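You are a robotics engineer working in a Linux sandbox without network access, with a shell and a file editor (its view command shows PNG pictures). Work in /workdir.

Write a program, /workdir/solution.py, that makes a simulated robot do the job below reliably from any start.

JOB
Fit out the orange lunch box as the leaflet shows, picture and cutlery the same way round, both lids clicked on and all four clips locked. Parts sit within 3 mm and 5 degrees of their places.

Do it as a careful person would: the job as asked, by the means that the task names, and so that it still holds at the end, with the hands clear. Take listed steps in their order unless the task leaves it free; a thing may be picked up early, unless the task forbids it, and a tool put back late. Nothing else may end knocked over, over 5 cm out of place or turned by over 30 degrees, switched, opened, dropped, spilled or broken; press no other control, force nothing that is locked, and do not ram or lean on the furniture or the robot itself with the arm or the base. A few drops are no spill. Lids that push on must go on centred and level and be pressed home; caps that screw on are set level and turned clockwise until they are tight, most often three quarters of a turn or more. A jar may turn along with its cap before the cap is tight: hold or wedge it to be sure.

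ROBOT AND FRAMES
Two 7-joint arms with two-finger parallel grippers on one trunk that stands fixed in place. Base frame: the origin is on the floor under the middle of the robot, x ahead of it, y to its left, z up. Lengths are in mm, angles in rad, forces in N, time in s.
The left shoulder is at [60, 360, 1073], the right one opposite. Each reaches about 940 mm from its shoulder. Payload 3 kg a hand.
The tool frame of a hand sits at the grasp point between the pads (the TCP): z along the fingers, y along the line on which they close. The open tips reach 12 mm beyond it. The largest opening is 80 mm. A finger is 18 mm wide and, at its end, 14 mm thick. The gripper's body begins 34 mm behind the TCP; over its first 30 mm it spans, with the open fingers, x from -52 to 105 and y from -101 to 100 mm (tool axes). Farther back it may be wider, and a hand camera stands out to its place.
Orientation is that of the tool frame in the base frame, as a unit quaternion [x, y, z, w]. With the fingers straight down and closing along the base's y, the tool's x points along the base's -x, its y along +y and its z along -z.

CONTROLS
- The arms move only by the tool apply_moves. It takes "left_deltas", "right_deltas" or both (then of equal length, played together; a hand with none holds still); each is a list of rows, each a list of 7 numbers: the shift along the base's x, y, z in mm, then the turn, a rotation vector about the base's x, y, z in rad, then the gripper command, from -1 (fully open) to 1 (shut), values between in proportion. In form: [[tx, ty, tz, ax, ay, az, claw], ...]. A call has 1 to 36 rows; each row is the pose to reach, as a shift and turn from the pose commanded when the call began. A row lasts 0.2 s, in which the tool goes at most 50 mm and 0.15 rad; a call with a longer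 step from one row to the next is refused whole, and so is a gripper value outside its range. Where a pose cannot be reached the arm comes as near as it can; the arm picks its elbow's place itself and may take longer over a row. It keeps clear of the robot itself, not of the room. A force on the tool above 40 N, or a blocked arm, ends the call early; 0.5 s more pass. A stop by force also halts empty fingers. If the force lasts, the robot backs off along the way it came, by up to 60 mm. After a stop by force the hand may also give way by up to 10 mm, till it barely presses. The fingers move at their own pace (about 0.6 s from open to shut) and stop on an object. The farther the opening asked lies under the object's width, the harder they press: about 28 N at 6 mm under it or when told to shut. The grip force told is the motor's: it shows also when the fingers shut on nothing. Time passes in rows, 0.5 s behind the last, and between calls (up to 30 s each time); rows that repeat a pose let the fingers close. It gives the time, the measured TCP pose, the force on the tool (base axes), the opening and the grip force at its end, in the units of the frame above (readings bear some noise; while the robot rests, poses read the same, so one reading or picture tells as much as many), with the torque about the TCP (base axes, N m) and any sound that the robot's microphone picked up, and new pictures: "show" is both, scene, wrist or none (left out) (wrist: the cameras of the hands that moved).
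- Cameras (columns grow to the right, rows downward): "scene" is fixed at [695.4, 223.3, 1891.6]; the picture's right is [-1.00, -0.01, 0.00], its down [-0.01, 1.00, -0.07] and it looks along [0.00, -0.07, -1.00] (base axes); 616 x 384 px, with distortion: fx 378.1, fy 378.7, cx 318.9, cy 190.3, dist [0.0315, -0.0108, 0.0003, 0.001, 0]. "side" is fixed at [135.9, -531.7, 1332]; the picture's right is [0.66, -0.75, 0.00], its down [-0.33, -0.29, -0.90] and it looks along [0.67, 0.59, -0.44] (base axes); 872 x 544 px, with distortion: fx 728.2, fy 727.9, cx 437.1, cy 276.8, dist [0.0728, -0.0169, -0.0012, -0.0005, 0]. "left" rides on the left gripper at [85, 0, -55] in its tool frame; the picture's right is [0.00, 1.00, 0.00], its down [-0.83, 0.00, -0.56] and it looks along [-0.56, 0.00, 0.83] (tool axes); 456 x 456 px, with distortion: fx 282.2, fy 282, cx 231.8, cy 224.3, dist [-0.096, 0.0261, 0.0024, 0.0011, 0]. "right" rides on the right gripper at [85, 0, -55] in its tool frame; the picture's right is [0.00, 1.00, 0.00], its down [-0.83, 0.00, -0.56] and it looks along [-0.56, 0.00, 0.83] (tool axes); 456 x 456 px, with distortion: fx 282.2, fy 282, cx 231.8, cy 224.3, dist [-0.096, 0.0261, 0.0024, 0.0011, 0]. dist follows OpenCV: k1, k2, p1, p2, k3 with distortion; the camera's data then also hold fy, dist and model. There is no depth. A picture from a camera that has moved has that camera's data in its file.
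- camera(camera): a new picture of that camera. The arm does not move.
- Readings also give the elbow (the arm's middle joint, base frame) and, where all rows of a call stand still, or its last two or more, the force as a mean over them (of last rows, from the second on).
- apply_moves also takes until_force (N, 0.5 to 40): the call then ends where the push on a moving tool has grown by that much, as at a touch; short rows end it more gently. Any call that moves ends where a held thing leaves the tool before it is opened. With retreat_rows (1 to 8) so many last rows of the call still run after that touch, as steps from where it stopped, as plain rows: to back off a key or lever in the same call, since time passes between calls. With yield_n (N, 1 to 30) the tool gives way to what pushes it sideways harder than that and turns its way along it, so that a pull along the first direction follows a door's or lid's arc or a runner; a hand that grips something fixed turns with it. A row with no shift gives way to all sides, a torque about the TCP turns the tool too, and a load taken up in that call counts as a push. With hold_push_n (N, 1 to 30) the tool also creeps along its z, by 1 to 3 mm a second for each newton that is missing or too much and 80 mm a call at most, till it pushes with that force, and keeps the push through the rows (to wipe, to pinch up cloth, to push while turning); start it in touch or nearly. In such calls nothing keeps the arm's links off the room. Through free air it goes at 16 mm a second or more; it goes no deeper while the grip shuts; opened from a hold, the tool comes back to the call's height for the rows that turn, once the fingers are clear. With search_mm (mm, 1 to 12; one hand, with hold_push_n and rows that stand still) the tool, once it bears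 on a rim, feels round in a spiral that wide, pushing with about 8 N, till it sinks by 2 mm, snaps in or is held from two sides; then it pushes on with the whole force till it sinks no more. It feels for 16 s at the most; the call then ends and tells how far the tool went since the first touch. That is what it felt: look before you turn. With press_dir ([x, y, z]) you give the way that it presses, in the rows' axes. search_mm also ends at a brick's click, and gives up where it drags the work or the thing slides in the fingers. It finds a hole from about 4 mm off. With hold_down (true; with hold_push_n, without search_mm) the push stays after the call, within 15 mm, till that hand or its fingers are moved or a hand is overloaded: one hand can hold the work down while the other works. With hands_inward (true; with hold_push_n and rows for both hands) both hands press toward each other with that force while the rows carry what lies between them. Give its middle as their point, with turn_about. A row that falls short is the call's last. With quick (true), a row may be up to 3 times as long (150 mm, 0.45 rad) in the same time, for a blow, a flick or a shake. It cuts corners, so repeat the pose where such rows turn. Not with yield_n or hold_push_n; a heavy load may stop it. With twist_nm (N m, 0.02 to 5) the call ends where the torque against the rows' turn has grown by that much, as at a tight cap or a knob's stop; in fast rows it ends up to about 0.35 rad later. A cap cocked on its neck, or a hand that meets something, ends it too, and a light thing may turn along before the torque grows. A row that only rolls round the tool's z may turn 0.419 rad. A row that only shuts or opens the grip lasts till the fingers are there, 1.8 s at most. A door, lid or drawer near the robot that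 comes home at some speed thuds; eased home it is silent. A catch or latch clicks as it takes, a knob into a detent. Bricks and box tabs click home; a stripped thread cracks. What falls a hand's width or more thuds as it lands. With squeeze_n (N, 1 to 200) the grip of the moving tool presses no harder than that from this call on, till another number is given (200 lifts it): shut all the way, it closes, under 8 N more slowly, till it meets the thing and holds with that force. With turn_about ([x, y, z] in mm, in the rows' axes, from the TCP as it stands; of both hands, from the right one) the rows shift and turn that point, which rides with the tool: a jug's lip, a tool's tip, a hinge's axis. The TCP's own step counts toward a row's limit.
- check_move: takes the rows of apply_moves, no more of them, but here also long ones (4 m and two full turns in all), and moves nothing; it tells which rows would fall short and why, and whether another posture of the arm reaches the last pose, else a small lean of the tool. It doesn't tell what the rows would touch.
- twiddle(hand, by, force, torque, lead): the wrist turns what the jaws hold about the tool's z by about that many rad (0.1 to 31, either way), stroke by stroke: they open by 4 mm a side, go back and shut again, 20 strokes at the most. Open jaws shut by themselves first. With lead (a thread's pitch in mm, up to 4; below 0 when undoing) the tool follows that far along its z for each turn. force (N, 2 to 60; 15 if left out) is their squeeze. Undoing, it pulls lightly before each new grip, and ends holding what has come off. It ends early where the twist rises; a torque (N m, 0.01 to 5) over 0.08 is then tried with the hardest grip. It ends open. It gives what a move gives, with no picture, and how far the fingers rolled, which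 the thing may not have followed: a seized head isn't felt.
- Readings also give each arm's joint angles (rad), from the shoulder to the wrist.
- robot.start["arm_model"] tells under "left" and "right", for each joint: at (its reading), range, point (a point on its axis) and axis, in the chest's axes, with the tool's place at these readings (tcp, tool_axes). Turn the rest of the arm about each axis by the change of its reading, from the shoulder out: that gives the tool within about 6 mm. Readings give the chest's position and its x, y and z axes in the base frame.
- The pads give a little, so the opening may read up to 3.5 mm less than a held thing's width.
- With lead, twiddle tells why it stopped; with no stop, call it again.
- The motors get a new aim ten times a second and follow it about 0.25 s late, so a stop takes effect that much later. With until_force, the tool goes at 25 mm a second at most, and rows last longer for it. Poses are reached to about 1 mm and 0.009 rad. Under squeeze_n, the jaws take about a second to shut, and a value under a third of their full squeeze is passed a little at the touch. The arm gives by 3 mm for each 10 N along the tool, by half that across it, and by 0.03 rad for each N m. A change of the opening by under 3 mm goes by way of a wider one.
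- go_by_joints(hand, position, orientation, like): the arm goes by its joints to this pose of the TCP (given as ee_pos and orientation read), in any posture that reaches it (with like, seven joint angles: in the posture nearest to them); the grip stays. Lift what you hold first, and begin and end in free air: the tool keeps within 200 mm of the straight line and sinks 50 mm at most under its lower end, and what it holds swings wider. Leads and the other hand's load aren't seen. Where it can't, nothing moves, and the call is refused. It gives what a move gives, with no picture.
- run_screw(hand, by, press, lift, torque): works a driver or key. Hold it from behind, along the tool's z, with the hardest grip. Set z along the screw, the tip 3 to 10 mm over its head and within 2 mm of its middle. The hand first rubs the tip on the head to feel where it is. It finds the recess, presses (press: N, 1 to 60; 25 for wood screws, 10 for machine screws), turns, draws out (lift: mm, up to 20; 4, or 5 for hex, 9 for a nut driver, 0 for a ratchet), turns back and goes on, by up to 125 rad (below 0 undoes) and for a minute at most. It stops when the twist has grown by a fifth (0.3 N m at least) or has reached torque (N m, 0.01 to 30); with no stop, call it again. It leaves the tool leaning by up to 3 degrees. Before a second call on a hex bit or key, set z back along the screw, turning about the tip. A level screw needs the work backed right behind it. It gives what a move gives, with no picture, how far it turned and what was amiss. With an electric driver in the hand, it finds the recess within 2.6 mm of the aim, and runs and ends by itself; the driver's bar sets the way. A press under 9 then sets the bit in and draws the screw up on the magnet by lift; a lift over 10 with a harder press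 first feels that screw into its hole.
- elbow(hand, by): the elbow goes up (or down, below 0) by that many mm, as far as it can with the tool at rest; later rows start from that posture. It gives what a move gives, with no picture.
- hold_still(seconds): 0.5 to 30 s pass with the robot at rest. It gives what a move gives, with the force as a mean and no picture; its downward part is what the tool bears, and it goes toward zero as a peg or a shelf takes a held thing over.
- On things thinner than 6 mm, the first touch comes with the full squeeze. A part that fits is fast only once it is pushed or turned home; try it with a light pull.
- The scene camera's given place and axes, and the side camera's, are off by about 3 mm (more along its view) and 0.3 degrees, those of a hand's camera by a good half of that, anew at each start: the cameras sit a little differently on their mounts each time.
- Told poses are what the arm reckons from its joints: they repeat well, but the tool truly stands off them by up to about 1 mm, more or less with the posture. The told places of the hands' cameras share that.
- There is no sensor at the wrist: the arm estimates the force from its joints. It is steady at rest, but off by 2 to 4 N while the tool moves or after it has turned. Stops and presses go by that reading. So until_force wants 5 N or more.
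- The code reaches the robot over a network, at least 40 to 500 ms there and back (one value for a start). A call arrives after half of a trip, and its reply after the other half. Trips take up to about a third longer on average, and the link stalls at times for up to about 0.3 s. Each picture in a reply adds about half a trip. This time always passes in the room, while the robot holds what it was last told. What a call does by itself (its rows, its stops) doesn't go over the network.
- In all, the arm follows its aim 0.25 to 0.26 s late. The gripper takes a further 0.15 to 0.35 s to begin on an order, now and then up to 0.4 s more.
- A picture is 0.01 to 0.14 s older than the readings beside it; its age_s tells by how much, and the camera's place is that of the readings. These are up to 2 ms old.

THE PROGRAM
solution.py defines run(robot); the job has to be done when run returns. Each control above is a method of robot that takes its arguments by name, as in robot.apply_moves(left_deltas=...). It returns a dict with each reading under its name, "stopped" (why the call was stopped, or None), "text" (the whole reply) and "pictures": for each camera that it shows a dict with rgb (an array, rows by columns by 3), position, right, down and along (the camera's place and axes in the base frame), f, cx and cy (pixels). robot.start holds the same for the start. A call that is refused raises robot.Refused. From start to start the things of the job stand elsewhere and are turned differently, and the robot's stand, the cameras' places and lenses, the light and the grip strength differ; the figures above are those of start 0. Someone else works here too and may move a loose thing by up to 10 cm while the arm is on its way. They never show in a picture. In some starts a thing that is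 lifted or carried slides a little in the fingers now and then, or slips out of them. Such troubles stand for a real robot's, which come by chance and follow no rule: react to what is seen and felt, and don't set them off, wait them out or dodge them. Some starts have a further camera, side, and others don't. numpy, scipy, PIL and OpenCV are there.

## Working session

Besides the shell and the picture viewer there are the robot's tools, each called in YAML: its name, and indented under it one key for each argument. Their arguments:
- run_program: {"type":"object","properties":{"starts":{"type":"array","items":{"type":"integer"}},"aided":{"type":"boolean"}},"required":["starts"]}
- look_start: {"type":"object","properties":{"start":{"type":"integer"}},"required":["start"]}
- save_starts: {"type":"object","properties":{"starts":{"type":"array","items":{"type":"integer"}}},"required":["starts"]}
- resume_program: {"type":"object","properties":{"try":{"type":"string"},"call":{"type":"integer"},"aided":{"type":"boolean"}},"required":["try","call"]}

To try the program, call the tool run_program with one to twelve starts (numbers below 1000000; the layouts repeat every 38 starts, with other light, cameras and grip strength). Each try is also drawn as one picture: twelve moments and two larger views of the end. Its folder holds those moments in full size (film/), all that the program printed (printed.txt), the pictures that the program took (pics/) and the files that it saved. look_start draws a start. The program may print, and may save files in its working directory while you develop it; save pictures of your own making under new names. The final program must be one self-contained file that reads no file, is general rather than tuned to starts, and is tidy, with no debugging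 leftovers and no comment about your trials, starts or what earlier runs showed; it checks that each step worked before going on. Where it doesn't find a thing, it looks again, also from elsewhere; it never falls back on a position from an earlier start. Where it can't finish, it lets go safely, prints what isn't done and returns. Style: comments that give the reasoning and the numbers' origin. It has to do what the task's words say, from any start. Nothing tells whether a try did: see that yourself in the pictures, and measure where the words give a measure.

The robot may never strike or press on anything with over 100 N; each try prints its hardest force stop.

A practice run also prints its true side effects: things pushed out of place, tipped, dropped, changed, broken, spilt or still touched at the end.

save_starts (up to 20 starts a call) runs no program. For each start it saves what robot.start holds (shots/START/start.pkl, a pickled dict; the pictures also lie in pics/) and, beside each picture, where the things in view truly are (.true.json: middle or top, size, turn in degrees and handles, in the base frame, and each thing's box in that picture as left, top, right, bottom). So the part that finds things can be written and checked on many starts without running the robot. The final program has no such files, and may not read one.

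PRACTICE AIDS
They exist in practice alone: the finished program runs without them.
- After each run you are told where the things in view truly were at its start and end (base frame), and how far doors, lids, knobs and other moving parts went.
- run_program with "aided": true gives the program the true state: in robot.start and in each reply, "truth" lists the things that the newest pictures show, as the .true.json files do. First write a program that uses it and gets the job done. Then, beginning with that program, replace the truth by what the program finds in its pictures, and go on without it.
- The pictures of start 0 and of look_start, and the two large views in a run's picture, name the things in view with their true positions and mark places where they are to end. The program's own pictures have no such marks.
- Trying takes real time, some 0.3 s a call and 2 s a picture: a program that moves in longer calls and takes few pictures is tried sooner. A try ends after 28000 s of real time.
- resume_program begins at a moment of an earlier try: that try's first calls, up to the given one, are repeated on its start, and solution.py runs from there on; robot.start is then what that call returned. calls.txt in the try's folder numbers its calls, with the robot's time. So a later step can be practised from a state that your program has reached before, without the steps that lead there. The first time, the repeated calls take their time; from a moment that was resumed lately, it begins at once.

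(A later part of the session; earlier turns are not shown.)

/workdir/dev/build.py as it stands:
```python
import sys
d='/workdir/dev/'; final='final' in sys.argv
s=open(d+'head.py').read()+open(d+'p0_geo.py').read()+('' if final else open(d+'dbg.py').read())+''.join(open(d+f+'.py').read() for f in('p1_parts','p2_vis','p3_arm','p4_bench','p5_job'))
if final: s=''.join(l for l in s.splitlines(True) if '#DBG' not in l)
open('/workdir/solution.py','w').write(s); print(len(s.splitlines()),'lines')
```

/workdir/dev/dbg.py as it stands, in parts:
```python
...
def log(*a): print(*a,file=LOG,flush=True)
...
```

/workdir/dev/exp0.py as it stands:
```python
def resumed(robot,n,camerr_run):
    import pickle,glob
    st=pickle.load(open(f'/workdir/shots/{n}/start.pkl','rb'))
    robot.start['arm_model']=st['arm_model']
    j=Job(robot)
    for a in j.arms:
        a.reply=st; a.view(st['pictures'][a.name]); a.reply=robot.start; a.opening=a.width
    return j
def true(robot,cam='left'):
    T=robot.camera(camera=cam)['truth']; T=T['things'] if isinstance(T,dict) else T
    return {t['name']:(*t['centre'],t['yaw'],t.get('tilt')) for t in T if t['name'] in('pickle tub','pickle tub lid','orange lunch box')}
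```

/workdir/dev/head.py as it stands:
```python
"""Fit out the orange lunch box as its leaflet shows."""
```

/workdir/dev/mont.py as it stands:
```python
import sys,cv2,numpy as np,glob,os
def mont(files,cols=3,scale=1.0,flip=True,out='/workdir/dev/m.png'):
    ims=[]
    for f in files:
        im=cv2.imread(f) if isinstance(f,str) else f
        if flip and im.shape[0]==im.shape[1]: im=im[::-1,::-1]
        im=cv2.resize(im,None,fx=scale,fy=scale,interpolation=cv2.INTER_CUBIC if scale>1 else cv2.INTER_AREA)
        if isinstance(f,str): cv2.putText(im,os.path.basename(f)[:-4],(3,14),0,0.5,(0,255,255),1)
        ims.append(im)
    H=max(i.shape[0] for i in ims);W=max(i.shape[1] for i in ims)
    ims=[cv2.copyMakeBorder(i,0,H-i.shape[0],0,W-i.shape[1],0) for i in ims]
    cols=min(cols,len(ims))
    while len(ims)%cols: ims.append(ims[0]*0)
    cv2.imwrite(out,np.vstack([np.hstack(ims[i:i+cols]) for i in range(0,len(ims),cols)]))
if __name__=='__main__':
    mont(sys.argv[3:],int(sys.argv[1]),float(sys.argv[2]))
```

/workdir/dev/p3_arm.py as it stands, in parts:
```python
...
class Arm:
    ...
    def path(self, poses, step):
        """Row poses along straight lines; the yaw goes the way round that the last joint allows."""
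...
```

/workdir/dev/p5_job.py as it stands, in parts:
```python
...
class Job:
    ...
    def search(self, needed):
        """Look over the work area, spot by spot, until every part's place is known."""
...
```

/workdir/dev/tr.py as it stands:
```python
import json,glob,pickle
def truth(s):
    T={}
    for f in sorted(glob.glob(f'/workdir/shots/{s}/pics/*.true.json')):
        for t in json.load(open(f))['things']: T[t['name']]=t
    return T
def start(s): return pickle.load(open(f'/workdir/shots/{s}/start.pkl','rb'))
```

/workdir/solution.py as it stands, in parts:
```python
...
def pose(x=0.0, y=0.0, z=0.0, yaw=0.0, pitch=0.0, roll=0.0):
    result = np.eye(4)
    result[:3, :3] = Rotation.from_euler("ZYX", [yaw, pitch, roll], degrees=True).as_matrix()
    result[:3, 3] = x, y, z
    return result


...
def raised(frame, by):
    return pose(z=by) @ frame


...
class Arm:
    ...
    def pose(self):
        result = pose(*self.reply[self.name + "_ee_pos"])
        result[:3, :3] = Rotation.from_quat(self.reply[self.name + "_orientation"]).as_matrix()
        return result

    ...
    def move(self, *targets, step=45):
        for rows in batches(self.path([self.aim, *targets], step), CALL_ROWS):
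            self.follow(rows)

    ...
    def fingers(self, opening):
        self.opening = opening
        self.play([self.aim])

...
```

```bash
cd /workdir/dev && ./lg 037_start62 | awk '/^STEP fork/{n++} n>=1' | grep -vE "^ [0-9.]+ [lr] " | head -50 | cut -c1-240
```

```text
STEP fork
PLAN fork left [0 16. 10 0 0 -90.] 8.8 None
 LOOK 22 | div 635 166 794 y-1 t0 | tub 634 130 788 y-1 t0 | spoon 597 -100 784 y0 t0 | fork 555 -100 783 y0 t0 | tlid 635 130 807 y0 t0 | lid 625 435 799 y0 t0 | box 634 184 794 y-1 t0
 measure fork free 0.98 flat 0.97 seen 1.00 [-79.9 -284.5 12. 0 0 -0.1] free-flat [0 -0.4 -0.7 -0.6 0 0.]
 LOOK 23 | div 635 166 794 y-1 t0 | tub 634 130 788 y-1 t0 | spoon 597 -100 784 y0 t0 | fork 614 219 861 y0 t0 | tlid 635 130 807 y0 t0 | lid 625 435 799 y0 t0 | box 634 184 794 y-1 t0
 in hand fork 0.93 slid 0.94 [-0.1 0.2 0.4 0 0.1 -0.5] [-0.4 0.1 0.8 -0.1 0.3 -0.5]
 confirm orange box 0.94 seen 0.90 [0.6 1. -0.9 0 0 -0.1]
PUT fork short -0.3 [0.1 0.1] []
 LOOK 24 | div 635 166 794 y-1 t0 | tub 634 130 788 y-1 t0 | spoon 597 -100 784 y0 t0 | fork 615 221 791 y-1 t0 | tlid 635 130 807 y0 t0 | lid 625 435 799 y0 t0 | box 634 184 794 y-1 t0
 measure orange box free 0.95 flat 0.94 seen 1.00 [-0.4 -0.7 0 0 0 -0.8] free-flat [-0.1 0 -0.4 0.1 0.2 0.]
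 measure fork free 0.98 flat 0.98 seen 1.00 [-19.7 36.2 20 0 0 -1.4] free-flat [-0.1 0.1 0.3 -1.2 0 -0.4]
INSPECT fork 0.7 mm 0.6 deg [0.2 0.7 0 0 0 -0.6]
 measure tub lid free 0.91 flat 0.87 seen 1.00 [-1.1 -53.8 32.6 0 0 -0.1] free-flat [-2.3 2. 5.4 -3.6 2.2 -1.3]
INSPECT tub lid 0.9 mm 0.6 deg [0 0.9 0 0 0 0.6]
 measure divider free 0.95 flat 0.94 seen 1.00 [0.4 -18.9 3. 0 0 179.2] free-flat [3.2 -0.5 5. 0.1 2. 0.2]
INSPECT divider 1.0 mm 0.1 deg [1. -0.2 0 0 0 179.9]
STEP spoon
PLAN spoon left [0 16. 10 0 0 -90.] 8.8 None
 LOOK 25 | div 635 166 794 y-1 t0 | tub 634 130 788 y-1 t0 | spoon 597 -100 784 y0 t0 | fork 615 221 791 y-1 t0 | tlid 635 130 807 y0 t0 | lid 625 435 799 y0 t0 | box 634 184 794 y-1 t0
 measure spoon free 0.99 flat 0.99 seen 1.00 [-37.9 -283.9 12. 0 0 -0.] free-flat [0 -0.2 -0.1 -0.6 0.1 -0.]
 LOOK 26 | div 635 166 794 y-1 t0 | tub 634 130 788 y-1 t0 | spoon 654 219 863 y-1 t0 | fork 615 221 791 y-1 t0 | tlid 635 130 807 y0 t0 | lid 625 435 799 y0 t0 | box 634 184 794 y-1 t0
 in hand spoon 0.90 slid 0.92 [-0.2 -0.1 -0.3 0 0.1 0.1] [-1.1 -0.1 0.4 0 -0.3 0.2]
 confirm orange box 0.95 seen 0.91 [0.7 0.6 -0.7 0 0 0.1]
PUT spoon short 0.3 [0.3 0.1] []
 LOOK 27 | div 635 166 794 y-1 t0 | tub 634 130 788 y-1 t0 | spoon 655 220 792 y0 t0 | fork 615 221 791 y-1 t0 | tlid 635 130 807 y0 t0 | lid 625 435 799 y0 t0 | box 634 184 794 y-1 t0
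 measure orange box free 0.95 flat 0.95 seen 1.00 [-0.2 -1. 0 0 0 -0.8] free-flat [-0.1 0 -0.8 0.1 0.2 0.]
 measure spoon free 0.97 flat 0.98 seen 1.00 [20.6 34.6 20 0 0 -0.7] free-flat [-0.6 -0.1 1.2 -1.6 0 -0.9]
INSPECT spoon 0.4 mm 0.1 deg [0.4 0 0 0 0 0.1]
 measure fork free 0.98 flat 0.97 seen 1.00 [-19.6 35.8 20 0 0 -1.5] free-flat [0 0.2 -0.1 -0.9 -0.1 -0.3]
INSPECT fork 0.6 mm 0.7 deg [0.1 0.6 0 0 0 -0.7]
 measure tub lid free 0.91 flat 0.86 seen 1.00 [-1.6 -53.8 32.6 0 0 -0.1] free-flat [-1.7 1.6 4.9 -3.3 1.5 -1.2]
INSPECT tub lid 6.1 mm 3.7 deg [-2.4 2.8 4.9 -3.3 1.5 -0.6]
 measure divider free 0.94 flat 0.93 seen 1.00 [-0.1 -19.2 3. 0 0 179.1] free-flat [2.5 -0.4 4.4 0.1 1.5 0.1]
INSPECT divider 0.4 mm 0.1 deg [0.4 -0.2 0 0 0 179.9]
STEP tub lid
 LOOK 28 | div 635 166 794 y-1 t0 | tub 637 128 788 y0 t0 | spoon 655 220 792 y0 t0 | fork 615 221 791 y-1 t0 | tlid 637 129 807 y1 t0 | lid 625 435 799 y0 t0 | box 634 184 794 y-1 t0
 measure orange box free 0.96 flat 0.95 seen 1.00 [-0.4 -0.8 0 0 0 -0.7] free-flat [0 0 -0.5 0.1 0.1 0.]
 measure spoon free 0.93 flat 0.93 seen 1.00 [20.1 34.6 20 0 0 -0.4] free-flat [-0.7 -0.1 1.5 -1.6 -0.2 -0.9]
INSPECT spoon 0.3 mm 0.4 deg [0 -0.3 0 0 0 0.4]
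 measure fork free 0.98 flat 0.97 seen 1.00 [-19.8 36.1 20 0 0 -1.4] free-flat [-0.1 0 0.4 -1.4 -0.1 -0.4]
INSPECT fork 0.7 mm 0.7 deg [0.1 0.7 0 0 0 -0.7]
 measure tub lid free 0.91 flat 0.87 seen 1.00 [0.8 -55.6 32.6 0 0 0.3] free-flat [-2.3 2. 5.5 -3.9 2.2 -1.3]
INSPECT tub lid 2.0 mm 1.0 deg [1.9 -0.8 0 0 0 1.]
 measure divider free 0.94 flat 0.93 seen 1.00 [0.4 -19.1 3. 0 0 179.2] free-flat [2.9 -0.4 4.4 0.1 1.5 0.2]
INSPECT divider 1.1 mm 0.1 deg [1.1 -0.2 0 0 0 179.9]
STEP box lid
PLAN box lid left [0 111. 10.5 0 0 -90.] 54.2 None
 LOOK 29 | div 635 166 794 y-1 t0 | tub 637 128 788 y0 t0 | spoon 655 220 792 y0 t0 | fork 615 221 791 y-1 t0 | tlid 637 129 807 y1 t0 | lid 625 435 799 y0 t0
 measure box lid free 1.00 flat 1.00 seen 1.00 [-8.3 250.4 25. 0 0 -0.1] free-flat [0 0 -0.3 0 -0.1 0.]
 LOOK 30 | div 635 166 794 y-1 t0 | tub 637 128 788 y0 t0 | spoon 655 220 792 y0 t0 | fork 615 221 791 y-1 t0 | tlid 637 129 807 y1 t0 | lid 633 184 880 y-1 t6 | box 634 184 794 y-1 t0
```

```bash
cd /workdir/dev && ./lg 037_start63 | awk '/^STEP box lid/{n++} n>=1' | grep -vE "^ [0-9.]+ [lr] " | head -24 | sed 's/| div.*| lid/| lid/' | cut -c1-200; echo; ./lg 037_start66 | awk '/^STEP tub/{n++} n>=1' | head -16 | sed 's/| spoon.*| box/| box/'| cut -c1-200; for n in 59 60; do echo == $n;  ./lg 037_start$n | grep -E "^STEP|LOOK" | sed 's/LOOK \([0-9]*\).*| box/\1 box/; s/LOOK.*//' | tr '\n' ' ' | sed 's/ t0//g; s/ 79[0-9] / /g' | cut -c1-900; done
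```

```text
STEP box lid
PLAN box lid left [0 111. 10.5 0 0 -90.] 54.2 None
 LOOK 18 | lid 675 385 799 y0 t0
 measure box lid free 1.00 flat 0.99 seen 1.00 [-10.1 250.8 25. 0 0 -0.] free-flat [0 -0.1 0 -0.1 0 -0.]
 LOOK 19 | lid 685 134 884 y1 t4 | box 685 134 794 y1 t0
 in hand box lid 0.68 slid 0.63 [0 0.3 -0.4 0.8 0.5 2.4] [0.1 0 2.6 -0.5 -8.1 0.1]
TROUBLE the box lid doesn't sit in the hand as it should
 LOOK 20 | lid 626 -60 834 y90 t6 | box 685 134 794 y1 t0
 in hand box lid 0.64 slid 0.69 [0 -0.4 -0.3 1.5 0.8 3.8] [-1.8 -0.2 -1. -0.6 5.6 0.1]
STEP box lid
PLAN box lid left [0 111. 10.5 0 0 -90.] 54.2 None
 LOOK 21 | lid 624 -60 784 y90 t6 | box 685 134 794 y1 t0
 measure box lid free 1.00 flat 0.42 seen 0.99 [-58.4 -192.3 0 0 0 91.1] free-flat [-2.2 2.8 9.4 -3.2 5.7 -1.5]
PLAN box lid left [0 111. 10.5 0 0 -90.] 54.2 None
 LOOK 22 | lid 624 -60 784 y90 t6 | box 685 134 794 y1 t0
 measure box lid free 1.00 flat 0.40 seen 1.00 [-58.6 -193.4 0 0 0 90.7] free-flat [-1.7 2.6 9.4 -3.3 5.7 -1.1]
 LOOK 23 | lid 686 134 885 y1 t3 | box 685 134 794 y1 t0
 in hand box lid 0.68 slid 0.64 [0 0.2 -0.9 1.2 0.5 2.3] [0.1 0 2.1 -0.1 -8.2 0.]
TROUBLE the box lid doesn't sit in the hand as it should
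 LOOK 24 | lid 626 -60 833 y91 t6 | box 685 134 794 y1 t0
 in hand box lid 0.51 slid 0.69 [0 0 0.1 -0.2 0 0.1] [-1.6 -0.2 -1.2 -0.3 5.9 -0.1]
STEP box lid
PLAN box lid left [0 111. 10.5 0 0 -90.] 54.2 None
 LOOK 25 | lid 624 -61 784 y89 t6 | box 685 134 794 y1 t0

STEP tub
PLAN tub right [0 0 31. 0 0 180.] 18.2 None
 61.7 r [37.7 -236.5 111.2] e-8 yaw -0.3 [0.3 -0.1] err [-0.2 0.5 0.2] F 0.3 -0.7 -0.1 w 5.8 0.1
 LOOK 5 | div 685 67 794 y-1 t0 | tub 721 -150 785 y0 t0 | box 685 85 794 y-1 t0
 measure tub free 0.87 flat 0.86 seen 1.00 [37.5 -236. 0 0 0 179.9] free-flat [0.1 -0.1 0.6 -0.2 0 -0.]
 63.4 r [37.3 -236.2 55.4] e-9 yaw -0.5 [-0.1 0.2] err [0.2 -0.1 0.4] F 1.1 -1.0 0.1 w 5.8 0.0
 66.5 r [37.3 -235.8 30.8] e-8 yaw -0.5 [-0.1 0.2] err [0.2 0.3 -0.2] F 0.0 -0.4 0.4 w 5.8 0.0
 67.8 r [37.3 -235.8 30.8] e-8 yaw -0.5 [-0.1 0.2] err [0.2 0.3 -0.2] F 0.1 -0.7 0.3 w 26.6 0.0
 69.2 r [37.3 -235.8 30.8] e-8 yaw -0.5 [-0.1 0.2] err [0.2 0.3 -0.2] F -0.2 -0.5 -0.1 w 5.2 0.1
TROUBLE the grip on the tub reads 26.6 mm instead of 18.2
 71.1 r [37.1 -235.6 109.7] e-8 yaw -0.5 [-0.1 0.2] err [0 0.5 -0.3] F -0.5 0.1 -1.7 w 5.2 0.0
STEP tub
PLAN tub right [0 0 31. 0 0 0.] 18.2 None
 73.2 r [37.5 -235.9 110.1] e-26 yaw 41.6 [-0.4 0.1] err [0.4 0.1 -0.1] F -1.3 2.9 -1.2 w 5.2 0.0
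 75.2 r [37.2 -236.2 110.] e-44 yaw 82.9 [-0.1 0.1] err [0.1 -0.2 -0.4] F -1.1 1.9 -0.3 w 5.2 0.0
 76.7 r [37. -236. 110.7] e0 yaw 82.8 [0 -0.] err [-0.1 0.1 0.3] F -2.4 1.8 -0.6 w 5.2 0.0
== 59
 0 box 685 185 y0 STEP divider  1 box 685 185 y0  2 box 685 185 y0  3 box 685 185 y0  4 box 685 184 y0 STEP tub  5 box 685 184 y0  6 box 685 184 y0  7 box 685 184 y0 STEP tub lid  8 box 685 184 y0  9 box 685 184 y0  10 box 685 184 y0  11 box 685 184 y0  12 box 684 176 y0 STEP fork  13 box 684 176 y0  14 box 684 176 y0  15 box 684 176 y0 STEP spoon  16 box 684 176 y0  17 box 684 176 y0  18 box 685 177 y-1 STEP box lid  19 box 685 177 y-1  20 box 685 177 y-1  21 box 685 176 y-1 STEP near clip  22 box 688 176 y-1 STEP far clip  23 box 688 177 y-1 STEP right clip  24 box 688 177 y-1 STEP left clip  25 box 688 176 y-1 
== 60
 0 box 685 235 y0 STEP divider  1 box 685 235 y0  2 box 685 235 y0  3 box 685 235 y0  4 box 685 235 y0 STEP tub  5 box 685 235 y0  6 box 685 235 y0  7 box 685 235 y0  8 box 685 235 y0  9 box 685 235 y0 STEP tub lid    11 box 685 235 y0  12 box 685 235 y0  13 box 685 235 y0  14 box 686 222 y0 STEP tub lid  15 box 686 222 y0 STEP fork  16 box 686 222 y0  17 box 686 222 y0  18 box 685 223 y1 STEP spoon  19 box 685 223 y1  20 box 685 223 y1  21 box 685 223 y0 STEP box lid  22 box 685 223 y0  23 box 685 223 y0  24 box 686 223 y0 STEP near clip  25 box 689 223 y0 STEP far clip  26 box 689 223 y0 STEP right clip  27 box 689 223 y0 STEP left clip  28 box 689 223 y0 
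```

```bash
cd /workdir/dev && ./lg 037_start66 | grep "LOOK [4-7] " | cut -c1-90;  ./lg 037_start60 | awk '/^STEP tub lid/{n++} n>=1' | sed -n '17,48p' | sed 's/| spoon.*| tlid/| tlid/' | cut -c1-200; cat ld.py
```

```text
 LOOK 4 | div 685 67 794 y-1 t0 | tub 721 -150 785 y0 t0 | spoon 647 -200 784 y0 t0 | fork
 LOOK 5 | div 685 67 794 y-1 t0 | tub 721 -150 785 y0 t0 | spoon 647 -200 784 y0 t0 | fork
 LOOK 6 | div 685 67 794 y-1 t0 | tub 671 -114 785 y-1 t0 | spoon 647 -200 784 y0 t0 | for
 LOOK 7 | div 685 67 794 y-1 t0 | tub 671 -114 785 y-1 t0 | spoon 647 -200 784 y0 t0 | for
 measure tub lid free 0.99 flat 0.53 seen 1.00 [-10.7 -393.1 -9. 0 0 31.] free-flat [0.1 1.4 5.4 9.8 -6.9 2.5]
 156.4 r [-11.7 -399.9 37.6] e-36 yaw 33.3 [12.1 -0.7] err [0.9 0.4 1.1] F 0.9 -0.3 1.7 w 67.9 0.1
 159.4 r [-13. -395.5 11.9] e-37 yaw 33.3 [12.1 -0.7] err [-0.6 -0.2 -1.2] F -1.9 -2.8 -0.8 w 67.9 0.0
 161.3 r [-12.8 -395.9 12.1] e-38 yaw 33.2 [12. -0.7] err [-0.4 -0.6 -1.] F -2.0 -2.6 -0.8 w 52.8 44.4
 162.6 r [-12.7 -396. 32.3] e-36 yaw 33.2 [12. -0.7] err [-0.3 -0.7 -0.8] F -1.5 -2.2 -0.1 w 52.8 43.7
 163.9 r [-13.9 -407.2 87.5] e-33 yaw 33.2 [12. -0.7] err [-0.7 0.1 -0.2] F -1.5 -0.9 -1.2 w 52.8 44.1
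 165.8 r [-55.5 -236.1 86.3] e-25 yaw 31.2 [3.6 -0.3] err [-0.4 -0.2 -0.4] F -1.4 -2.5 -0.3 w 52.8 44.3
 167.2 r [-75.4 -150.8 85.6] e-22 yaw 29.8 [0 -0.1] err [0.6 -0.6 -0.6] F -2.5 -0.7 0.8 w 52.8 43.9
 LOOK 11 | div 685 217 794 y0 t0 | tub 684 180 788 y1 t0 | tlid 610 84 846 y210 t2 | lid 675 485 799 y0 t0 | box 685 235 794 y0 t0
 in hand tub lid 0.94 slid 0.94 [0 0.2 -0.9 0.9 0.5 0.4] [0.2 0.2 -1. 1. 0.6 0.4]
 169.0 r [-76.4 -150.3 27.1] e-25 yaw 30.4 [0.8 0.1] err [-0.6 0.1 -0.2] F -2.5 -3.0 -0.3 w 52.8 43.8
 171.9 r [-75.8 -149.9 15.2] e-24 yaw 30.4 [0.8 0.1] err [0 0.5 4.9] F 0.1 0.4 1.1 w 52.8 44.3 TOUCH11
 173.4 r [-75.8 -149.9 15.2] e-24 yaw 30.4 [0.8 0.1] err [0 0 0.] F 0.3 0.3 0.4 w 61.9 0.0
 174.9 r [-75.9 -150.7 59.2] e-25 yaw 30.4 [0.8 0.1] err [-0.2 -0.2 -1.] F -0.4 -0.1 0.7 w 61.9 0.1
PLAN tub lid left [0 0 20.5 0 0 -90.] 75 None
 176.9 r [-174.7 -380.3 134.2] e-4 yaw 17.1 [0.8 -0.1] err [-0.4 -0.8 0.4] F 0.4 0.9 -1.2 w 61.9 0.0
 178.8 r [-272.8 -607.6 209.] e-15 yaw 4.2 [0.5 -0.2] err [-0.1 0.7 0.7] F 0.3 1.0 0.6 w 61.9 0.0
 180.1 r [-306.3 -684.7 234.1] e-37 yaw 0.1 [0 -0.] err [-0.8 -0.2 0.9] F 0.5 1.4 0.5 w 61.9 0.0
 181.2 r [-305.4 -684.4 233.6] e-36 yaw 0.1 [0 -0.] err [0.3 0.2 0.2] F 0.9 1.3 0.2 w 61.9 0.0
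 182.2 r [-305.4 -684.4 233.5] e-36 yaw 0.1 [0 -0.] err [0.3 0.2 0.1] F 0.8 1.4 0.4 w 61.9 0.1
 184.3 l [-179.5 15.6 160.7] e0 yaw -32.8 [0 0.1] err [0.3 -1.1 -0.] F -1.7 0.3 -0.4 w 79.8 0.0
 186.0 l [-75.1 -149.3 99.9] e22 yaw -60.1 [-0.1 0.3] err [0.1 -0.3 -0.5] F -2.1 -1.6 -0.9 w 79.8 0.1
 LOOK 12 | div 685 217 794 y0 t0 | tub 684 180 788 y1 t0 | tlid 610 85 775 y210 t0 | lid 675 485 799 y0 t0 | box 685 235 794 y0 t0
 measure tub lid free 0.99 flat 0.99 seen 1.00 [-74. -149.8 0 0 0 30.] free-flat [0 0.1 0 0.3 -0.2 0.1]
 187.5 l [-74.1 -149.7 45.1] e25 yaw -59.8 [-0.2 0.1] err [0.2 0 0.6] F -2.2 0.2 -0.5 w 79.8 0.1
 190.7 l [-74. -149.6 20.8] e25 yaw -59.8 [-0.2 0.1] err [0.3 0.1 0.3] F 0.5 -0.2 1.5 w 79.8 0.0
 192.5 l [-74.1 -149.4 20.9] e24 yaw -59.9 [0.2 -0.4] err [0.2 0.3 0.4] F 1.0 0.1 0.3 w 74.5 43.7
 193.8 l [-74.7 -149.6 40.7] e24 yaw -59.9 [0.2 -0.4] err [-0.4 0.1 0.2] F -0.7 -0.9 -0.1 w 74.5 43.5
 195.2 l [-74.9 -150.1 95.2] e22 yaw -59.8 [0.1 0.1] err [-0.5 -0.4 -0.3] F 1.1 -1.5 0.5 w 74.5 43.8
 196.9 l [-0.7 -53.8 123.7] e30 yaw -89.6 [-0.2 -0.] err [0.1 0.3 0.2] F 0.2 -2.5 0.2 w 74.5 44.0
 198.0 l [-0.7 -53.5 123.5] e30 yaw -89.5 [0 -0.] err [0.1 0.5 -0.] F 0.4 -3.6 -0.6 w 74.5 44.2
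 199.1 l [-0.6 -53.4 123.5] e30 yaw -89.5 [0 -0.] err [0.2 0.6 -0.] F 0.2 -3.5 -0.5 w 74.5 44.3
import pickle,glob,os,json,time
from tr import *
from mont import mont
for f in ('p0_geo','p1_parts','p2_vis','p3_arm','p4_bench'): exec(open(f'/workdir/dev/{f}.py').read())
np.set_printoptions(suppress=True,precision=2,linewidth=200)
def toolof(rep,h):
    T=pose(*rep[h+'_ee_pos']); T[:3,:3]=Rotation.from_quat(rep[h+'_orientation']).as_matrix(); return T
def draw(v,im=None,k=2):
    if im is None: im=cv2.resize((v.rgb[:,:,::-1]*255*(1-.4*v.hidden[:,:,None])).astype(np.uint8),None,fx=k,fy=k,interpolation=cv2.INTER_CUBIC)
    if not hasattr(v,'last'): return im
    px,n,o,f,s,m=v.last
    for p,ff,ss,mm in zip(px,f,s,m):
        q=((p+.5)*k).astype(int)
        if ss and 0<=q[0]<im.shape[1] and 0<=q[1]<im.shape[0]: im[q[1],q[0]]=(0,255,0) if mm else (255,0,255); im[q[1]-1,q[0]]=im[q[1],q[0]]
    return im
def getview(s,i):
    st,REC=pickle.load(open(f'/workdir/runs/014_start{s}/rec.pkl','rb')); X,Y,_=truth(s)['orange lunch box']['centre']
    h,tag,rep,rr=REC[i];T=toolof(rep,h); v=View(rr['pictures'][h],placed(T,CAMERA_AT))
    T0=toolof(st,h); e=View(st['pictures'][h],placed(T0,CAMERA_AT)).camera_error(T0,80); v.eye=placed(T,CAMERA_AT+e); v.hidden|=v.cover(finger_solids(80),T,3)
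    return v,pose(X,Y,769)
def rect(v,P,z,ys,xs,k=10,grid=5):
    y=np.arange(ys[1],ys[0],-1/k);x=np.arange(xs[1],xs[0],-1/k); G=np.stack([*np.meshgrid(x,y,indexing='ij'),np.full((len(x),len(y)),z)],-1)
    im=np.ascontiguousarray((np.clip(cv2.remap(v.rgb,v.project(placed(P,G)).astype(np.float32),None,cv2.INTER_CUBIC),0,1)[:,:,::-1]*255).astype(np.uint8))
    for gy in range(int(np.ceil(ys[0]/grid))*grid,int(ys[1]),grid):
        if gy%10==0: cv2.putText(im,str(gy),(int((ys[1]-gy)*k)-8,10),0,.35,(255,255,255))
        for gx in range(int(np.ceil(xs[0]/grid))*grid,int(xs[1]),grid):
            cv2.circle(im,(int(round((ys[1]-gy)*k)),int(round((xs[1]-gx)*k))),1,(255,255,0),-1)
            if gx%10==0: cv2.putText(im,str(gx),(0,int((xs[1]-gx)*k)+3),0,.35,(255,255,255))
    return im

NAMES={BOX:('orange lunch box',25),LID:('balloon lunch box lid',5),DIVIDER:('lunch box divider',22),TUB:('pickle tub',16),TUB_LID:('pickle tub lid',6),FORK:('small fork',2),SPOON:('small spoon',3)}
def err(part,P,TT):
    n,h=NAMES[part]; t=TT[n]
    return np.r_[placed(P,[0,0,h])-t['centre'],wrapped(yaw_of(P)-t['yaw']-90,180 if part.symmetric or part is BOX else 360),lean(P)-t['tilt']]
def log(*a): pass

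def runview(run,i):
    """The i-th LOOK of a run, as the program saw it, and the bench frame's origin."""
    d=glob.glob(f'/workdir/runs/{run}*')[0]; h,T,w,errs,O=pickle.load(open(d+'/shots.pkl','rb'))[i]
    f=[x for x in sorted(glob.glob(d+'/pics/*.png')) if not os.path.basename(x).startswith('000') and ('left' in x or 'right' in x)][i]
    p=json.load(open(f[:-4]+'.json')); p['rgb']=cv2.imread(f)[:,:,::-1]
    v=View(p,placed(T,CAMERA_AT+np.median(errs,axis=0))); v.hidden|=v.cover(finger_solids(w),T,2); v.tool=T; v.file=f
    return v,pose(*O)
def overlay(v,part,F,k=3,half=(300,300),at=None):
    im=cv2.resize((v.rgb[:,:,::-1]*255).astype(np.uint8),None,fx=k,fy=k,interpolation=cv2.INTER_CUBIC)
    for p in v.project(v.outline(part,F)[0]): cv2.circle(im,tuple(((p+.5)*k).astype(int).tolist()),0,(0,255,255),1)
    c=(v.project(F[:3,3] if at is None else placed(F,at))*k).astype(int)-half; c=np.maximum(c,0)
    return im[c[1]:c[1]+2*half[1],c[0]:c[0]+2*half[0]][::-1,::-1]

def looks(run):
    """Truth logged at each LOOK: {i: {name: (x,y,z,yaw,tilt)}}"""
    out={}
    for l in open(glob.glob(f'/workdir/runs/{run}*')[0]+'/log.txt'):
        if l.startswith('  LOOK'):
            a=l.split('|'); out[int(a[0].split()[1])]={b.split()[0]:np.array([float(x.lstrip('yt')) for x in b.split()[1:]]) for b in a[1:]}
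    return out

def followed(pattern,runs='0[23]*'):
    """(run, look index, line) for each LOOK followed by a log line that matches."""
    out=[]
    for d in sorted(glob.glob(f'/workdir/runs/{runs}')):
        if not os.path.exists(d+'/shots.pkl') or not os.path.exists(d+'/log.txt'): continue
        i=None
        for l in open(d+'/log.txt'):
            if l.startswith('  LOOK'): i=int(l.split()[1])
            elif re.search(pattern,l) and i is not None: out.append((os.path.basename(d),i,l.strip())); i=None
    return out
```

```bash
cd /workdir/dev && ./lg 037_start60 | awk '/^STEP tub lid/{n++} n>=1' | sed -n '49,78p' | sed 's/| spoon.*| tlid/| tlid/; s/ e-\?[0-9]* yaw.*err/ err/' | cut -c1-160; echo; ./lg 037_start59 | grep -A12 "^PUT tub lid" | sed 's/| spoon.*| tlid/| tlid/; s/ e-\?[0-9]* yaw.*err/ err/' | cut -c1-160
```

```text
 LOOK 13 | div 685 217 794 y0 t0 | tub 684 180 788 y1 t0 | tlid 685 181 879 y180 t1 | lid 675 485 799 y0 t0 | box 685 235 794 y0 t0
 in hand tub lid 0.97 slid 0.98 [0.8 0 -0.4 -1.1 -0.6 0.3] [1. 0 -0.6 -1.3 -0.6 0.2]
 confirm orange box 0.98 seen 0.44 [0.5 0 -0.5 0 0 -0.]
 confirm tub 1.00 seen 0.65 [0.3 -0.5 -0.4 0 0 0.2]
 200.9 l [-0.5 -54.3 72.9] err [0.1 0 -0.2] F 1.0 -1.0 1.6 w 74.5 44.4
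 204.8 l [0 -54. 52.3] err [0.6 0.3 3.2] F 0.5 -0.9 2.6 w 74.5 44.2 TOUCH14
PUT tub lid short -0.8 [0.6 0.3] []
 205.9 l [-1. -54. 57.2] err [-1. 0 -0.8] F -1.6 0.2 0.0 w 74.5 43.7
 207.6 l [-0.9 -54.1 57.] err [0.1 -0.1 -0.2] F -0.2 -0.2 -0.7 w 78.0 0.0
 209.6 l [-0.8 -54. 57.3] err [0.2 0 0.1] F -0.1 0.0 -0.3 w 74.5 0.1
 211.6 l [-0.2 -55.1 102.1] err [0 -0.5 -0.1] F -1.5 0.1 0.7 w 74.9 0.1
 213.1 l [-0.3 -53.7 76.6] err [0.3 0 0.] F -1.1 -0.7 0.7 w 0.0 30.2
 214.2 l [-0.3 -53.6 76.6] err [0.2 0.1 0.] F -1.8 -1.0 0.9 w 0.0 29.7
 215.2 l [-0.3 -53.6 76.6] err [0.2 0.1 0.] F -1.6 -0.7 0.2 w 0.0 29.8
 219.2 l [0.4 -54. 56.5] err [1. -0.3 5.9] F 2.2 -0.5 1.0 w 0.0 30.3 TOUCH17
PRESS tub lid short -0.1 []
 220.6 l [-1.1 -53.8 68.3] err [-0.5 -0.1 -0.3] F -0.2 1.5 -1.2 w 0.0 30.1
 224.5 l [0.4 -53.3 56.4] err [0.3 0.2 8.8] F 1.1 -1.6 5.3 w 0.0 30.0 TOUCH16
PRESS tub lid short -0.2 []
 225.8 l [-1.9 -53.3 67.4] err [-1.3 0.4 -1.2] F 0.2 -0.4 0.9 w 0.0 29.6
 230.8 l [3.6 -54.8 56.5] err [1.9 -0.5 12.7] F 0.7 -0.9 0.7 w 0.0 30.0 heard: snap TOUCH21
PRESS tub lid short -0.1 ['snap']
 232.2 l [-0.8 -53.6 67.1] err [-0.2 0.1 -1.5] F -0.9 -0.3 -0.6 w 0.0 30.1
 234.1 l [0.1 -28.4 110.5] err [0.3 0.4 0.5] F 0.4 -0.1 -1.8 w 79.4 0.2
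 236.1 l [0.2 -4.7 153.2] err [-0.1 -0.7 0.3] F -0.1 -1.1 -2.3 w 79.4 0.0
 237.0 l [0.2 0.2 160.4] err [-0.2 0.1 0.4] F 1.4 -1.2 -1.5 w 79.4 0.0
 LOOK 14 | div 688 204 794 y0 t0 | tub 688 167 788 y2 t0 | tlid 687 167 807 y183 t0 | lid 675 485 799 y0 t0 | box 686 222 794 y0 t0
 measure orange box free 0.76 flat 0.96 seen 1.00 [0.8 -12.4 0 0 0 -0.1] free-flat [0 -0.2 -0.4 1.5 1.6 1.7]
 measure tub lid free 0.92 flat 0.95 seen 1.00 [2.4 -67.4 32.6 0 0 2.6] free-flat [-1.2 0.6 0 1.6 -2.2 1.]
INSPECT tub lid 2.0 mm 2.7 deg [1.8 -1. 0 0 0 2.7]

PUT tub lid short -0.8 [1. 0.3] []
 173.8 l [-1. -54. 57.3] err [-1.2 0 -0.7] F 2.1 -0.7 -0.9 w 74.9 26.0
 175.8 l [-1. -54. 57.] err [0 0 -0.3] F 2.2 -1.1 -1.3 w 77.9 0.1
 177.9 l [-1. -54. 57.] err [0 0 -0.3] F 1.7 -0.8 -1.4 w 74.6 0.0
 179.7 l [-1.2 -54.4 102.] err [0.6 -0.3 -0.3] F 0.5 -1.6 -1.1 w 75.6 0.1
 181.6 l [-0.2 -53.6 76.4] err [0.2 0 -0.2] F 0.2 -0.2 0.6 w 0.0 18.3
 182.9 l [-0.2 -53.6 76.5] err [0.2 0 -0.] F 0.1 0.1 0.9 w 0.0 16.9
 184.2 l [-0.2 -53.6 76.5] err [0.2 0 -0.] F 0.0 0.3 0.9 w 0.0 18.0
 188.5 l [0.5 -53.4 56.7] err [1. 0.1 6.1] F 0.4 -1.7 0.3 w 0.0 18.1 TOUCH17
PRESS tub lid short 0.1 []
 190.6 l [-0.2 -52.4 68.5] err [0.2 1.2 -0.1] F 1.9 -0.9 -2.3 w 0.0 18.0 heard: snap
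 192.9 l [-1.1 -29.1 110.7] err [-1. -0.6 -0.] F -0.2 -4.3 -1.1 w 79.5 0.1
 195.1 l [-0.8 -4.9 152.8] err [-0.7 -0.3 -0.2] F 0.5 -3.2 -0.4 w 79.5 0.0
```

```bash
cd /workdir/dev && cat > t.py <<'E'
import glob,re,os
for d in sorted(glob.glob('/workdir/runs/03[2-7]*')):
    if not os.path.exists(d+'/log.txt'): continue
    L=open(d+'/log.txt').read().split('\n')
    for i,l in enumerate(L):
        if l.startswith('PUT tub lid'):
            def box(r):
                for j in r:
                    m=re.search(r'\| box (\S+) (\S+)',L[j])
                    if m: return int(m[1]),int(m[2])
                return 0,0
            a,b=box(range(i,0,-1)),box(range(i,len(L)))
            ws=[re.search(r' w (\S+) (\S+)',x) for x in L[i+1:i+5]]
            z=re.search(r'\[(.*?)\]',L[i+2]); yaw=re.search(r'yaw (\S+)',L[i+2])
            print(os.path.basename(d),L[i+1].split()[1],yaw and yaw[1],z and z[1],[w and w[1] for w in ws],ws[0] and ws[0][2],(b[0]-a[0],b[1]-a[1]))
E
python3 t.py
```

```text
032_start44 l -90.6  -0.2 -55.5  57.7 ['75.2', '77.8', '74.9', '75.8'] 23.8 (0, 0)
032_start46 r 90.2  -1.2 -52.8  57.6 ['74.8', '77.8', '75.0', '75.0'] 37.9 (0, -1)
032_start48 l -89.4   1.6 -54.6  57.1 ['74.9', '77.8', '77.8', '76.0'] 33.4 (0, 0)
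032_start49 l -89.7  -1.2 -54.1  54.3 ['74.9', '77.4', '77.4', '75.8'] 34.8 (-785, -135)
032_start50 l -89.2  -1.  -54.4  57.8 ['75.1', '77.9', '74.8', '75.1'] 25.7 (-1, -3)
032_start51 l -88.9   0.2 -53.4  57.6 ['75.0', '77.8', '74.9', '75.8'] 23.5 (0, 0)
035_start52 r 89.5   0.6 -55.1  58.7 ['74.9', '77.9', '74.9', '74.9'] 38.7 (0, 0)
035_start53 l -90.5   0.2 -52.2  57.  ['74.9', '77.9', '74.9', '74.9'] 35.1 (0, 0)
035_start54 l -89.7  -1.  -52.   57.8 ['74.7', '78.0', '75.0', '75.0'] 43.6 (-1, -1)
035_start55 l -89.7   0.4 -54.5  57.8 ['74.9', '78.0', '75.3', '75.3'] 26.0 (0, 0)
035_start56 l -90.3  -1.8 -53.9  58.1 ['74.7', '78.0', '75.0', '75.0'] 42.0 (0, -1)
037_start58 l -89.8   0.1 -54.3  57.3 ['74.8', '78.0', '75.0', '75.0'] 40.9 (0, 0)
037_start59 l -89.0  -1. -54.  57. ['74.9', '77.9', '74.6', '75.6'] 26.0 (-1, -8)
037_start60 l -89.0  -0.9 -54.1  57.  ['74.5', '78.0', '74.5', '74.9'] 43.7 (1, -13)
037_start61 l -89.2  -2.7 -52.8  57.6 ['74.9', '78.0', '74.9', '75.8'] 29.1 (-1, 0)
037_start62 r 90.2  -0.3 -55.2  57.9 ['75.0', '78.0', '73.8', '75.9'] 25.0 (-1, 0)
037_start63 r 89.5  -0.3 -55.4  57.6 ['74.9', '78.1', '74.2', '76.2'] 31.3 (0, -1)
037_start64 l -88.8   0.4 -53.7  58.1 ['74.9', '77.9', '74.9', '74.9'] 33.3 (0, 0)
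037_start65 l -90.2  -0.5 -55.3  57.7 ['74.8', '78.0', '75.0', '75.0'] 39.2 (0, 0)
037_start66 r 90.2   0.7 -55.8  57.6 ['74.7', '77.9', '75.1', '75.1'] 41.3 (-1, 0)
```

```bash
cd /workdir/dev && grep -E " 20[0-9]\.[0-9] s" ../runs/037_start60/calls.txt; cat exp0.py; cat exp.py
```

```text
124 200.9 s apply_moves
125 204.8 s apply_moves
126 205.9 s apply_moves
127 207.6 s apply_moves
128 209.6 s apply_moves

def resumed(robot,n,camerr_run):
    import pickle,glob
    st=pickle.load(open(f'/workdir/shots/{n}/start.pkl','rb'))
    robot.start['arm_model']=st['arm_model']
    j=Job(robot)
    for a in j.arms:
        a.reply=st; a.view(st['pictures'][a.name]); a.reply=robot.start; a.opening=a.width
    return j
def true(robot,cam='left'):
    T=robot.camera(camera=cam)['truth']; T=T['things'] if isinstance(T,dict) else T
    return {t['name']:(*t['centre'],t['yaw'],t.get('tilt')) for t in T if t['name'] in('pickle tub','pickle tub lid','orange lunch box')}
def run(robot):
    j=resumed(robot,14,''); a=j.arm; a.opening=0; ORIGIN[:]=(685,85,769); B=pose(685,85,769)
    x=-80.0
    a.move(B@hand(x,-1.5,86,.7))
    for z in (70,64,61,58,55,52,49,46,43):
        j.heard.clear(); a.feel(B@hand(x,-1.5,z,.7),force=15); 
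        T=robot.camera(camera='scene')['truth']; T=T['things'] if isinstance(T,dict) else T
        print(z,j.heard,a.reply['left_ft_force'],[(t['name'][-14:],t['centre'],t.get('tilt'),t.get('angle',t.get('turned_to'))) for t in T if t['name'] in('balloon lunch box lid','orange lunch box near side clip')])
    print([t for t in T if 'orange' in t['name']][:2])
    a.move(B@hand(x-4,-1.5,45,.7),B@hand(x-4,-1.5,90,.7),step=12); print(j.heard)
```

```bash
cd /workdir/dev && cat > exp.py <<'E'
def run(robot):
    j=resumed(robot,22,''); a=j.arm; a.opening=0; ORIGIN[:]=(685,235,769); 
    def T(tag): print(tag,a.pose[:3,3]-ORIGIN,a.width,a.reply['left_ft_force'],true(robot))
    T('start')
    a.move(raised(a.aim,769+58-a.aim[2,3]),step=3); T('up')
    a.fingers(79); T('open')
    a.fingers(75.8); T('close')
    a.move(a.aim@pose(z=-5)); T('5')
    a.move(a.aim@pose(z=-40),step=15); T('45')
E
python3 build.py; cat exp0.py exp.py >> ../solution.py; ls ../shots | tr '\n' ' '; grep roughness ../runs/037_start60/log.txt
```

```text
1312 lines
0 1 10 11 12 13 14 15 16 17 18 19 2 20 21 22 23 24 25 26 27 28 29 3 30 31 32 33 34 35 36 37 4 5 6 7 8 9 roughness 0.0070991507 0.025270995 [685.3 234.6 769.8   0.    0.   -0.1]
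```

resume_program:
  try: "037_start60"
  call: 125
  aided: true

```text
start 60: the program ran to its end; ended at 213 s after 11 calls; force stops 0; side effects: none; picture: runs/038_start60/film.png
truly, at the start (base frame, mm): lunch box divider middle [680.0, 75.0, 791.0], turned -90.0 degrees; pickle tub middle [789.0, -21.0, 781.0], turned -173.0 degrees; small spoon middle [647.0, -50.0, 784.0], turned -90.0 degrees; small fork middle [605.0, -50.0, 783.0], turned -90.0 degrees; pickle tub lid middle [673.0, -159.0, 772.0], turned 124.0 degrees; balloon lunch box lid middle [675.0, 485.0, 799.0], turned -90.0 degrees; purple lunch box left end clip middle [695.0, -380.0, 932.0], turned to -0.0 degrees (shut 0.0, open 110.0); purple lunch box near side clip middle [635.0, -484.0, 932.0], turned to -0.0 degrees (shut 0.0, open 110.0); orange lunch box middle [685.0, 235.0, 794.0], turned -90.0 degrees; purple lunch box lid middle [700.0, -480.0, 941.0], turned -87.0 degrees; lunch box work board middle [665.0, 235.0, 779.0], turned -90.0 degrees; purple lunch box middle [700.0, -480.0, 915.0], turned -87.0 degrees; orange lunch box right end clip middle [675.0, 371.0, 805.0], turned to 110.0 degrees (shut 0.0, open 110.0); orange lunch box near side clip middle [600.0, 485.0, 805.0], turned to 110.0 degrees (shut 0.0, open 110.0); lunch box leaflet middle [879.0, 249.0, 893.0], turned -90.0 degrees; orange lunch box far side clip middle [750.0, 485.0, 805.0], turned to 110.0 degrees (shut 0.0, open 110.0)
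truly, at the end (base frame, mm): lunch box divider middle [685.0, 216.0, 794.0], turned -91.0 degrees; pickle tub middle [684.0, 181.0, 788.0], turned -90.0 degrees; small spoon middle [647.0, -50.0, 784.0], turned -90.0 degrees; small fork middle [605.0, -50.0, 783.0], turned -90.0 degrees; pickle tub lid middle [683.0, 181.0, 807.0], turned 90.0 degrees; balloon lunch box lid middle [675.0, 485.0, 799.0], turned -90.0 degrees; orange lunch box middle [685.0, 234.0, 794.0], turned -91.0 degrees; lunch box work board middle [665.0, 235.0, 779.0], turned -90.0 degrees; lunch box leaflet middle [879.0, 249.0, 893.0], turned -90.0 degrees; orange lunch box right end clip middle [675.0, 371.0, 805.0], turned to 109.9 degrees (shut 0.0, open 110.0); purple lunch box near side clip middle [635.0, -484.0, 932.0], turned to -0.0 degrees (shut 0.0, open 110.0); orange lunch box far side clip middle [750.0, 485.0, 805.0], turned to 109.9 degrees (shut 0.0, open 110.0); orange lunch box near side clip middle [600.0, 485.0, 805.0], turned to 109.9 degrees (shut 0.0, open 110.0); purple lunch box lid middle [700.0, -480.0, 941.0], turned -87.0 degrees; purple lunch box left end clip middle [695.0, -380.0, 932.0], turned to -0.0 degrees (shut 0.0, open 110.0); purple lunch box middle [700.0, -480.0, 915.0], turned -87.0 degrees
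truly, parts that move: purple lunch box left end clip turns from 0 (shut) to 110 (open) degrees: -0 at the start, -0 to -0 on the way, -0 at the end; purple lunch box near side clip turns from 0 (shut) to 110 (open) degrees: -0 at the start, -0 to -0 on the way, -0 at the end; orange lunch box right end clip turns from 0 (shut) to 110 (open) degrees: 110 at the start, 109.9 to 110 on the way, 109.9 at the end; orange lunch box near side clip turns from 0 (shut) to 110 (open) degrees: 110 at the start, 109.9 to 110 on the way, 109.9 at the end; orange lunch box far side clip turns from 0 (shut) to 110 (open) degrees: 110 at the start, 109.9 to 110 on the way, 109.9 at the end; right bench cupboard door turns from 0 (shut) to 108 (open) degrees: 0 at the start, 0 to 0 on the way, 0 at the end; orange lunch box left end clip turns from 0 (shut) to 110 (open) degrees: 110 at the start, 110 to 110 on the way, 110 at the end
start [  0.3 -54.5  52.8] 74.5 [0.5, -0.9, 2.6] {'pickle tub': (685.0, 181.0, 788.0, -89.0, 0), 'pickle tub lid': (685.0, 181.0, 807.0, 91.0, 0), 'orange lunch box': (685.0, 235.0, 794.0, -90.0, 0)}
up [ -0.9 -54.5  57.5] 74.5 [-1.0, -0.4, -0.2] {'pickle tub': (684.0, 181.0, 788.0, -89.0, 0), 'pickle tub lid': (684.0, 181.0, 812.0, 91.0, 0), 'orange lunch box': (685.0, 235.0, 794.0, -90.0, 0)}
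open [ -1.  -54.6  57.4] 78.0 [-0.4, -1.6, -0.7] {'pickle tub': (684.0, 181.0, 788.0, -90.0, 0), 'pickle tub lid': (684.0, 181.0, 807.0, 91.0, 0), 'orange lunch box': (684.0, 234.0, 794.0, -91.0, 0)}
close [ -0.4 -54.5  57.4] 74.9 [-0.4, -1.2, -0.4] {'pickle tub': (684.0, 181.0, 788.0, -90.0, 0), 'pickle tub lid': (684.0, 181.0, 807.0, 91.0, 0), 'orange lunch box': (686.0, 234.0, 794.0, -91.0, 0)}
5 [ -0.6 -55.5  62.6] 74.9 [-1.8, 0.2, 0.0] {'pickle tub': (684.0, 181.0, 788.0, -90.0, 0), 'pickle tub lid': (683.0, 181.0, 807.0, 90.0, 0), 'orange lunch box': (685.0, 234.0, 794.0, -91.0, 0)}
45 [  0.5 -55.3 102.4] 74.9 [-1.6, 0.0, -0.3] {'pickle tub': (684.0, 181.0, 788.0, -90.0, 0), 'pickle tub lid': (683.0, 181.0, 807.0, 90.0, 0), 'orange lunch box': (685.0, 234.0, 794.0, -91.0, 0)}
```

```bash
cd /workdir/dev && cat > exp.py <<'E'
def run(robot):
    print(true(robot))
E
python3 build.py; cat exp0.py exp.py >> ../solution.py; grep -E " 2[123][0-9]\.[0-9] s" ../runs/037_start60/calls.txt | tr '\n' ' ' | sed 's/ s apply_moves//g'; ls ../runs/037_start60/film ../runs/037_start59/film | tr '\n' ' '
```

```text
1312 lines
129 211.6 130 213.1 131 214.2 s elbow 132 215.2 s elbow 133 219.2 134 220.6 135 224.5 136 225.8 137 230.8 138 232.2 139 234.1 140 236.1 141 237.0 142 237.2 s camera 143 239.3 ../runs/037_start59/film: 00_0s.png 01_26s.png 02_44s.png 03_70s.png 04_96s.png 05_125s.png 06_150s.png 07_188s.png 08_234s.png 09_293s.png 10_344s.png 11_415s.png  ../runs/037_start60/film: 00_0s.png 01_23s.png 02_44s.png 03_65s.png 04_89s.png 05_116s.png 06_144s.png 07_181s.png 08_231s.png 09_287s.png 10_337s.png 11_419s.png 
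```

resume_program:
  try: "037_start60"
  call: 132
  aided: true

```text
start 60: the program ran to its end; ended at 216 s after 1 calls; force stops 0; side effects: none; picture: runs/039_start60/film.png
truly, at the start (base frame, mm): lunch box divider middle [680.0, 75.0, 791.0], turned -90.0 degrees; pickle tub middle [789.0, -21.0, 781.0], turned -173.0 degrees; small spoon middle [647.0, -50.0, 784.0], turned -90.0 degrees; small fork middle [605.0, -50.0, 783.0], turned -90.0 degrees; pickle tub lid middle [673.0, -159.0, 772.0], turned 124.0 degrees; balloon lunch box lid middle [675.0, 485.0, 799.0], turned -90.0 degrees; purple lunch box left end clip middle [695.0, -380.0, 932.0], turned to -0.0 degrees (shut 0.0, open 110.0); purple lunch box near side clip middle [635.0, -484.0, 932.0], turned to -0.0 degrees (shut 0.0, open 110.0); orange lunch box middle [685.0, 235.0, 794.0], turned -90.0 degrees; purple lunch box lid middle [700.0, -480.0, 941.0], turned -87.0 degrees; lunch box work board middle [665.0, 235.0, 779.0], turned -90.0 degrees; purple lunch box middle [700.0, -480.0, 915.0], turned -87.0 degrees; orange lunch box right end clip middle [675.0, 371.0, 805.0], turned to 110.0 degrees (shut 0.0, open 110.0); orange lunch box near side clip middle [600.0, 485.0, 805.0], turned to 110.0 degrees (shut 0.0, open 110.0); lunch box leaflet middle [879.0, 249.0, 893.0], turned -90.0 degrees; orange lunch box far side clip middle [750.0, 485.0, 805.0], turned to 110.0 degrees (shut 0.0, open 110.0)
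truly, at the end (base frame, mm): lunch box divider middle [686.0, 204.0, 794.0], turned -90.0 degrees; pickle tub middle [685.0, 168.0, 788.0], turned -88.0 degrees; small spoon middle [647.0, -50.0, 784.0], turned -90.0 degrees; small fork middle [605.0, -50.0, 783.0], turned -90.0 degrees; pickle tub lid middle [685.0, 168.0, 807.0], turned 93.0 degrees; balloon lunch box lid middle [675.0, 485.0, 799.0], turned -90.0 degrees; orange lunch box middle [686.0, 222.0, 794.0], turned -90.0 degrees; lunch box work board middle [665.0, 235.0, 779.0], turned -90.0 degrees; orange lunch box right end clip middle [675.0, 371.0, 805.0], turned to 109.9 degrees (shut 0.0, open 110.0); lunch box leaflet middle [879.0, 249.0, 893.0], turned -90.0 degrees; purple lunch box near side clip middle [635.0, -484.0, 932.0], turned to -0.0 degrees (shut 0.0, open 110.0); orange lunch box far side clip middle [750.0, 485.0, 805.0], turned to 109.9 degrees (shut 0.0, open 110.0); orange lunch box near side clip middle [600.0, 485.0, 805.0], turned to 109.9 degrees (shut 0.0, open 110.0); purple lunch box lid middle [700.0, -480.0, 941.0], turned -87.0 degrees; purple lunch box left end clip middle [695.0, -380.0, 932.0], turned to -0.0 degrees (shut 0.0, open 110.0); purple lunch box middle [700.0, -480.0, 915.0], turned -87.0 degrees
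truly, parts that move: purple lunch box left end clip turns from 0 (shut) to 110 (open) degrees: -0 at the start, -0 to -0 on the way, -0 at the end; purple lunch box near side clip turns from 0 (shut) to 110 (open) degrees: -0 at the start, -0 to -0 on the way, -0 at the end; orange lunch box right end clip turns from 0 (shut) to 110 (open) degrees: 110 at the start, 109.9 to 110 on the way, 109.9 at the end; orange lunch box near side clip turns from 0 (shut) to 110 (open) degrees: 110 at the start, 109.9 to 110 on the way, 109.9 at the end; orange lunch box far side clip turns from 0 (shut) to 110 (open) degrees: 110 at the start, 109.9 to 110 on the way, 109.9 at the end
{'pickle tub': (685.0, 168.0, 788.0, -88.0, 0), 'pickle tub lid': (685.0, 168.0, 807.0, 93.0, 0), 'orange lunch box': (686.0, 222.0, 794.0, -90.0, 0)}
```

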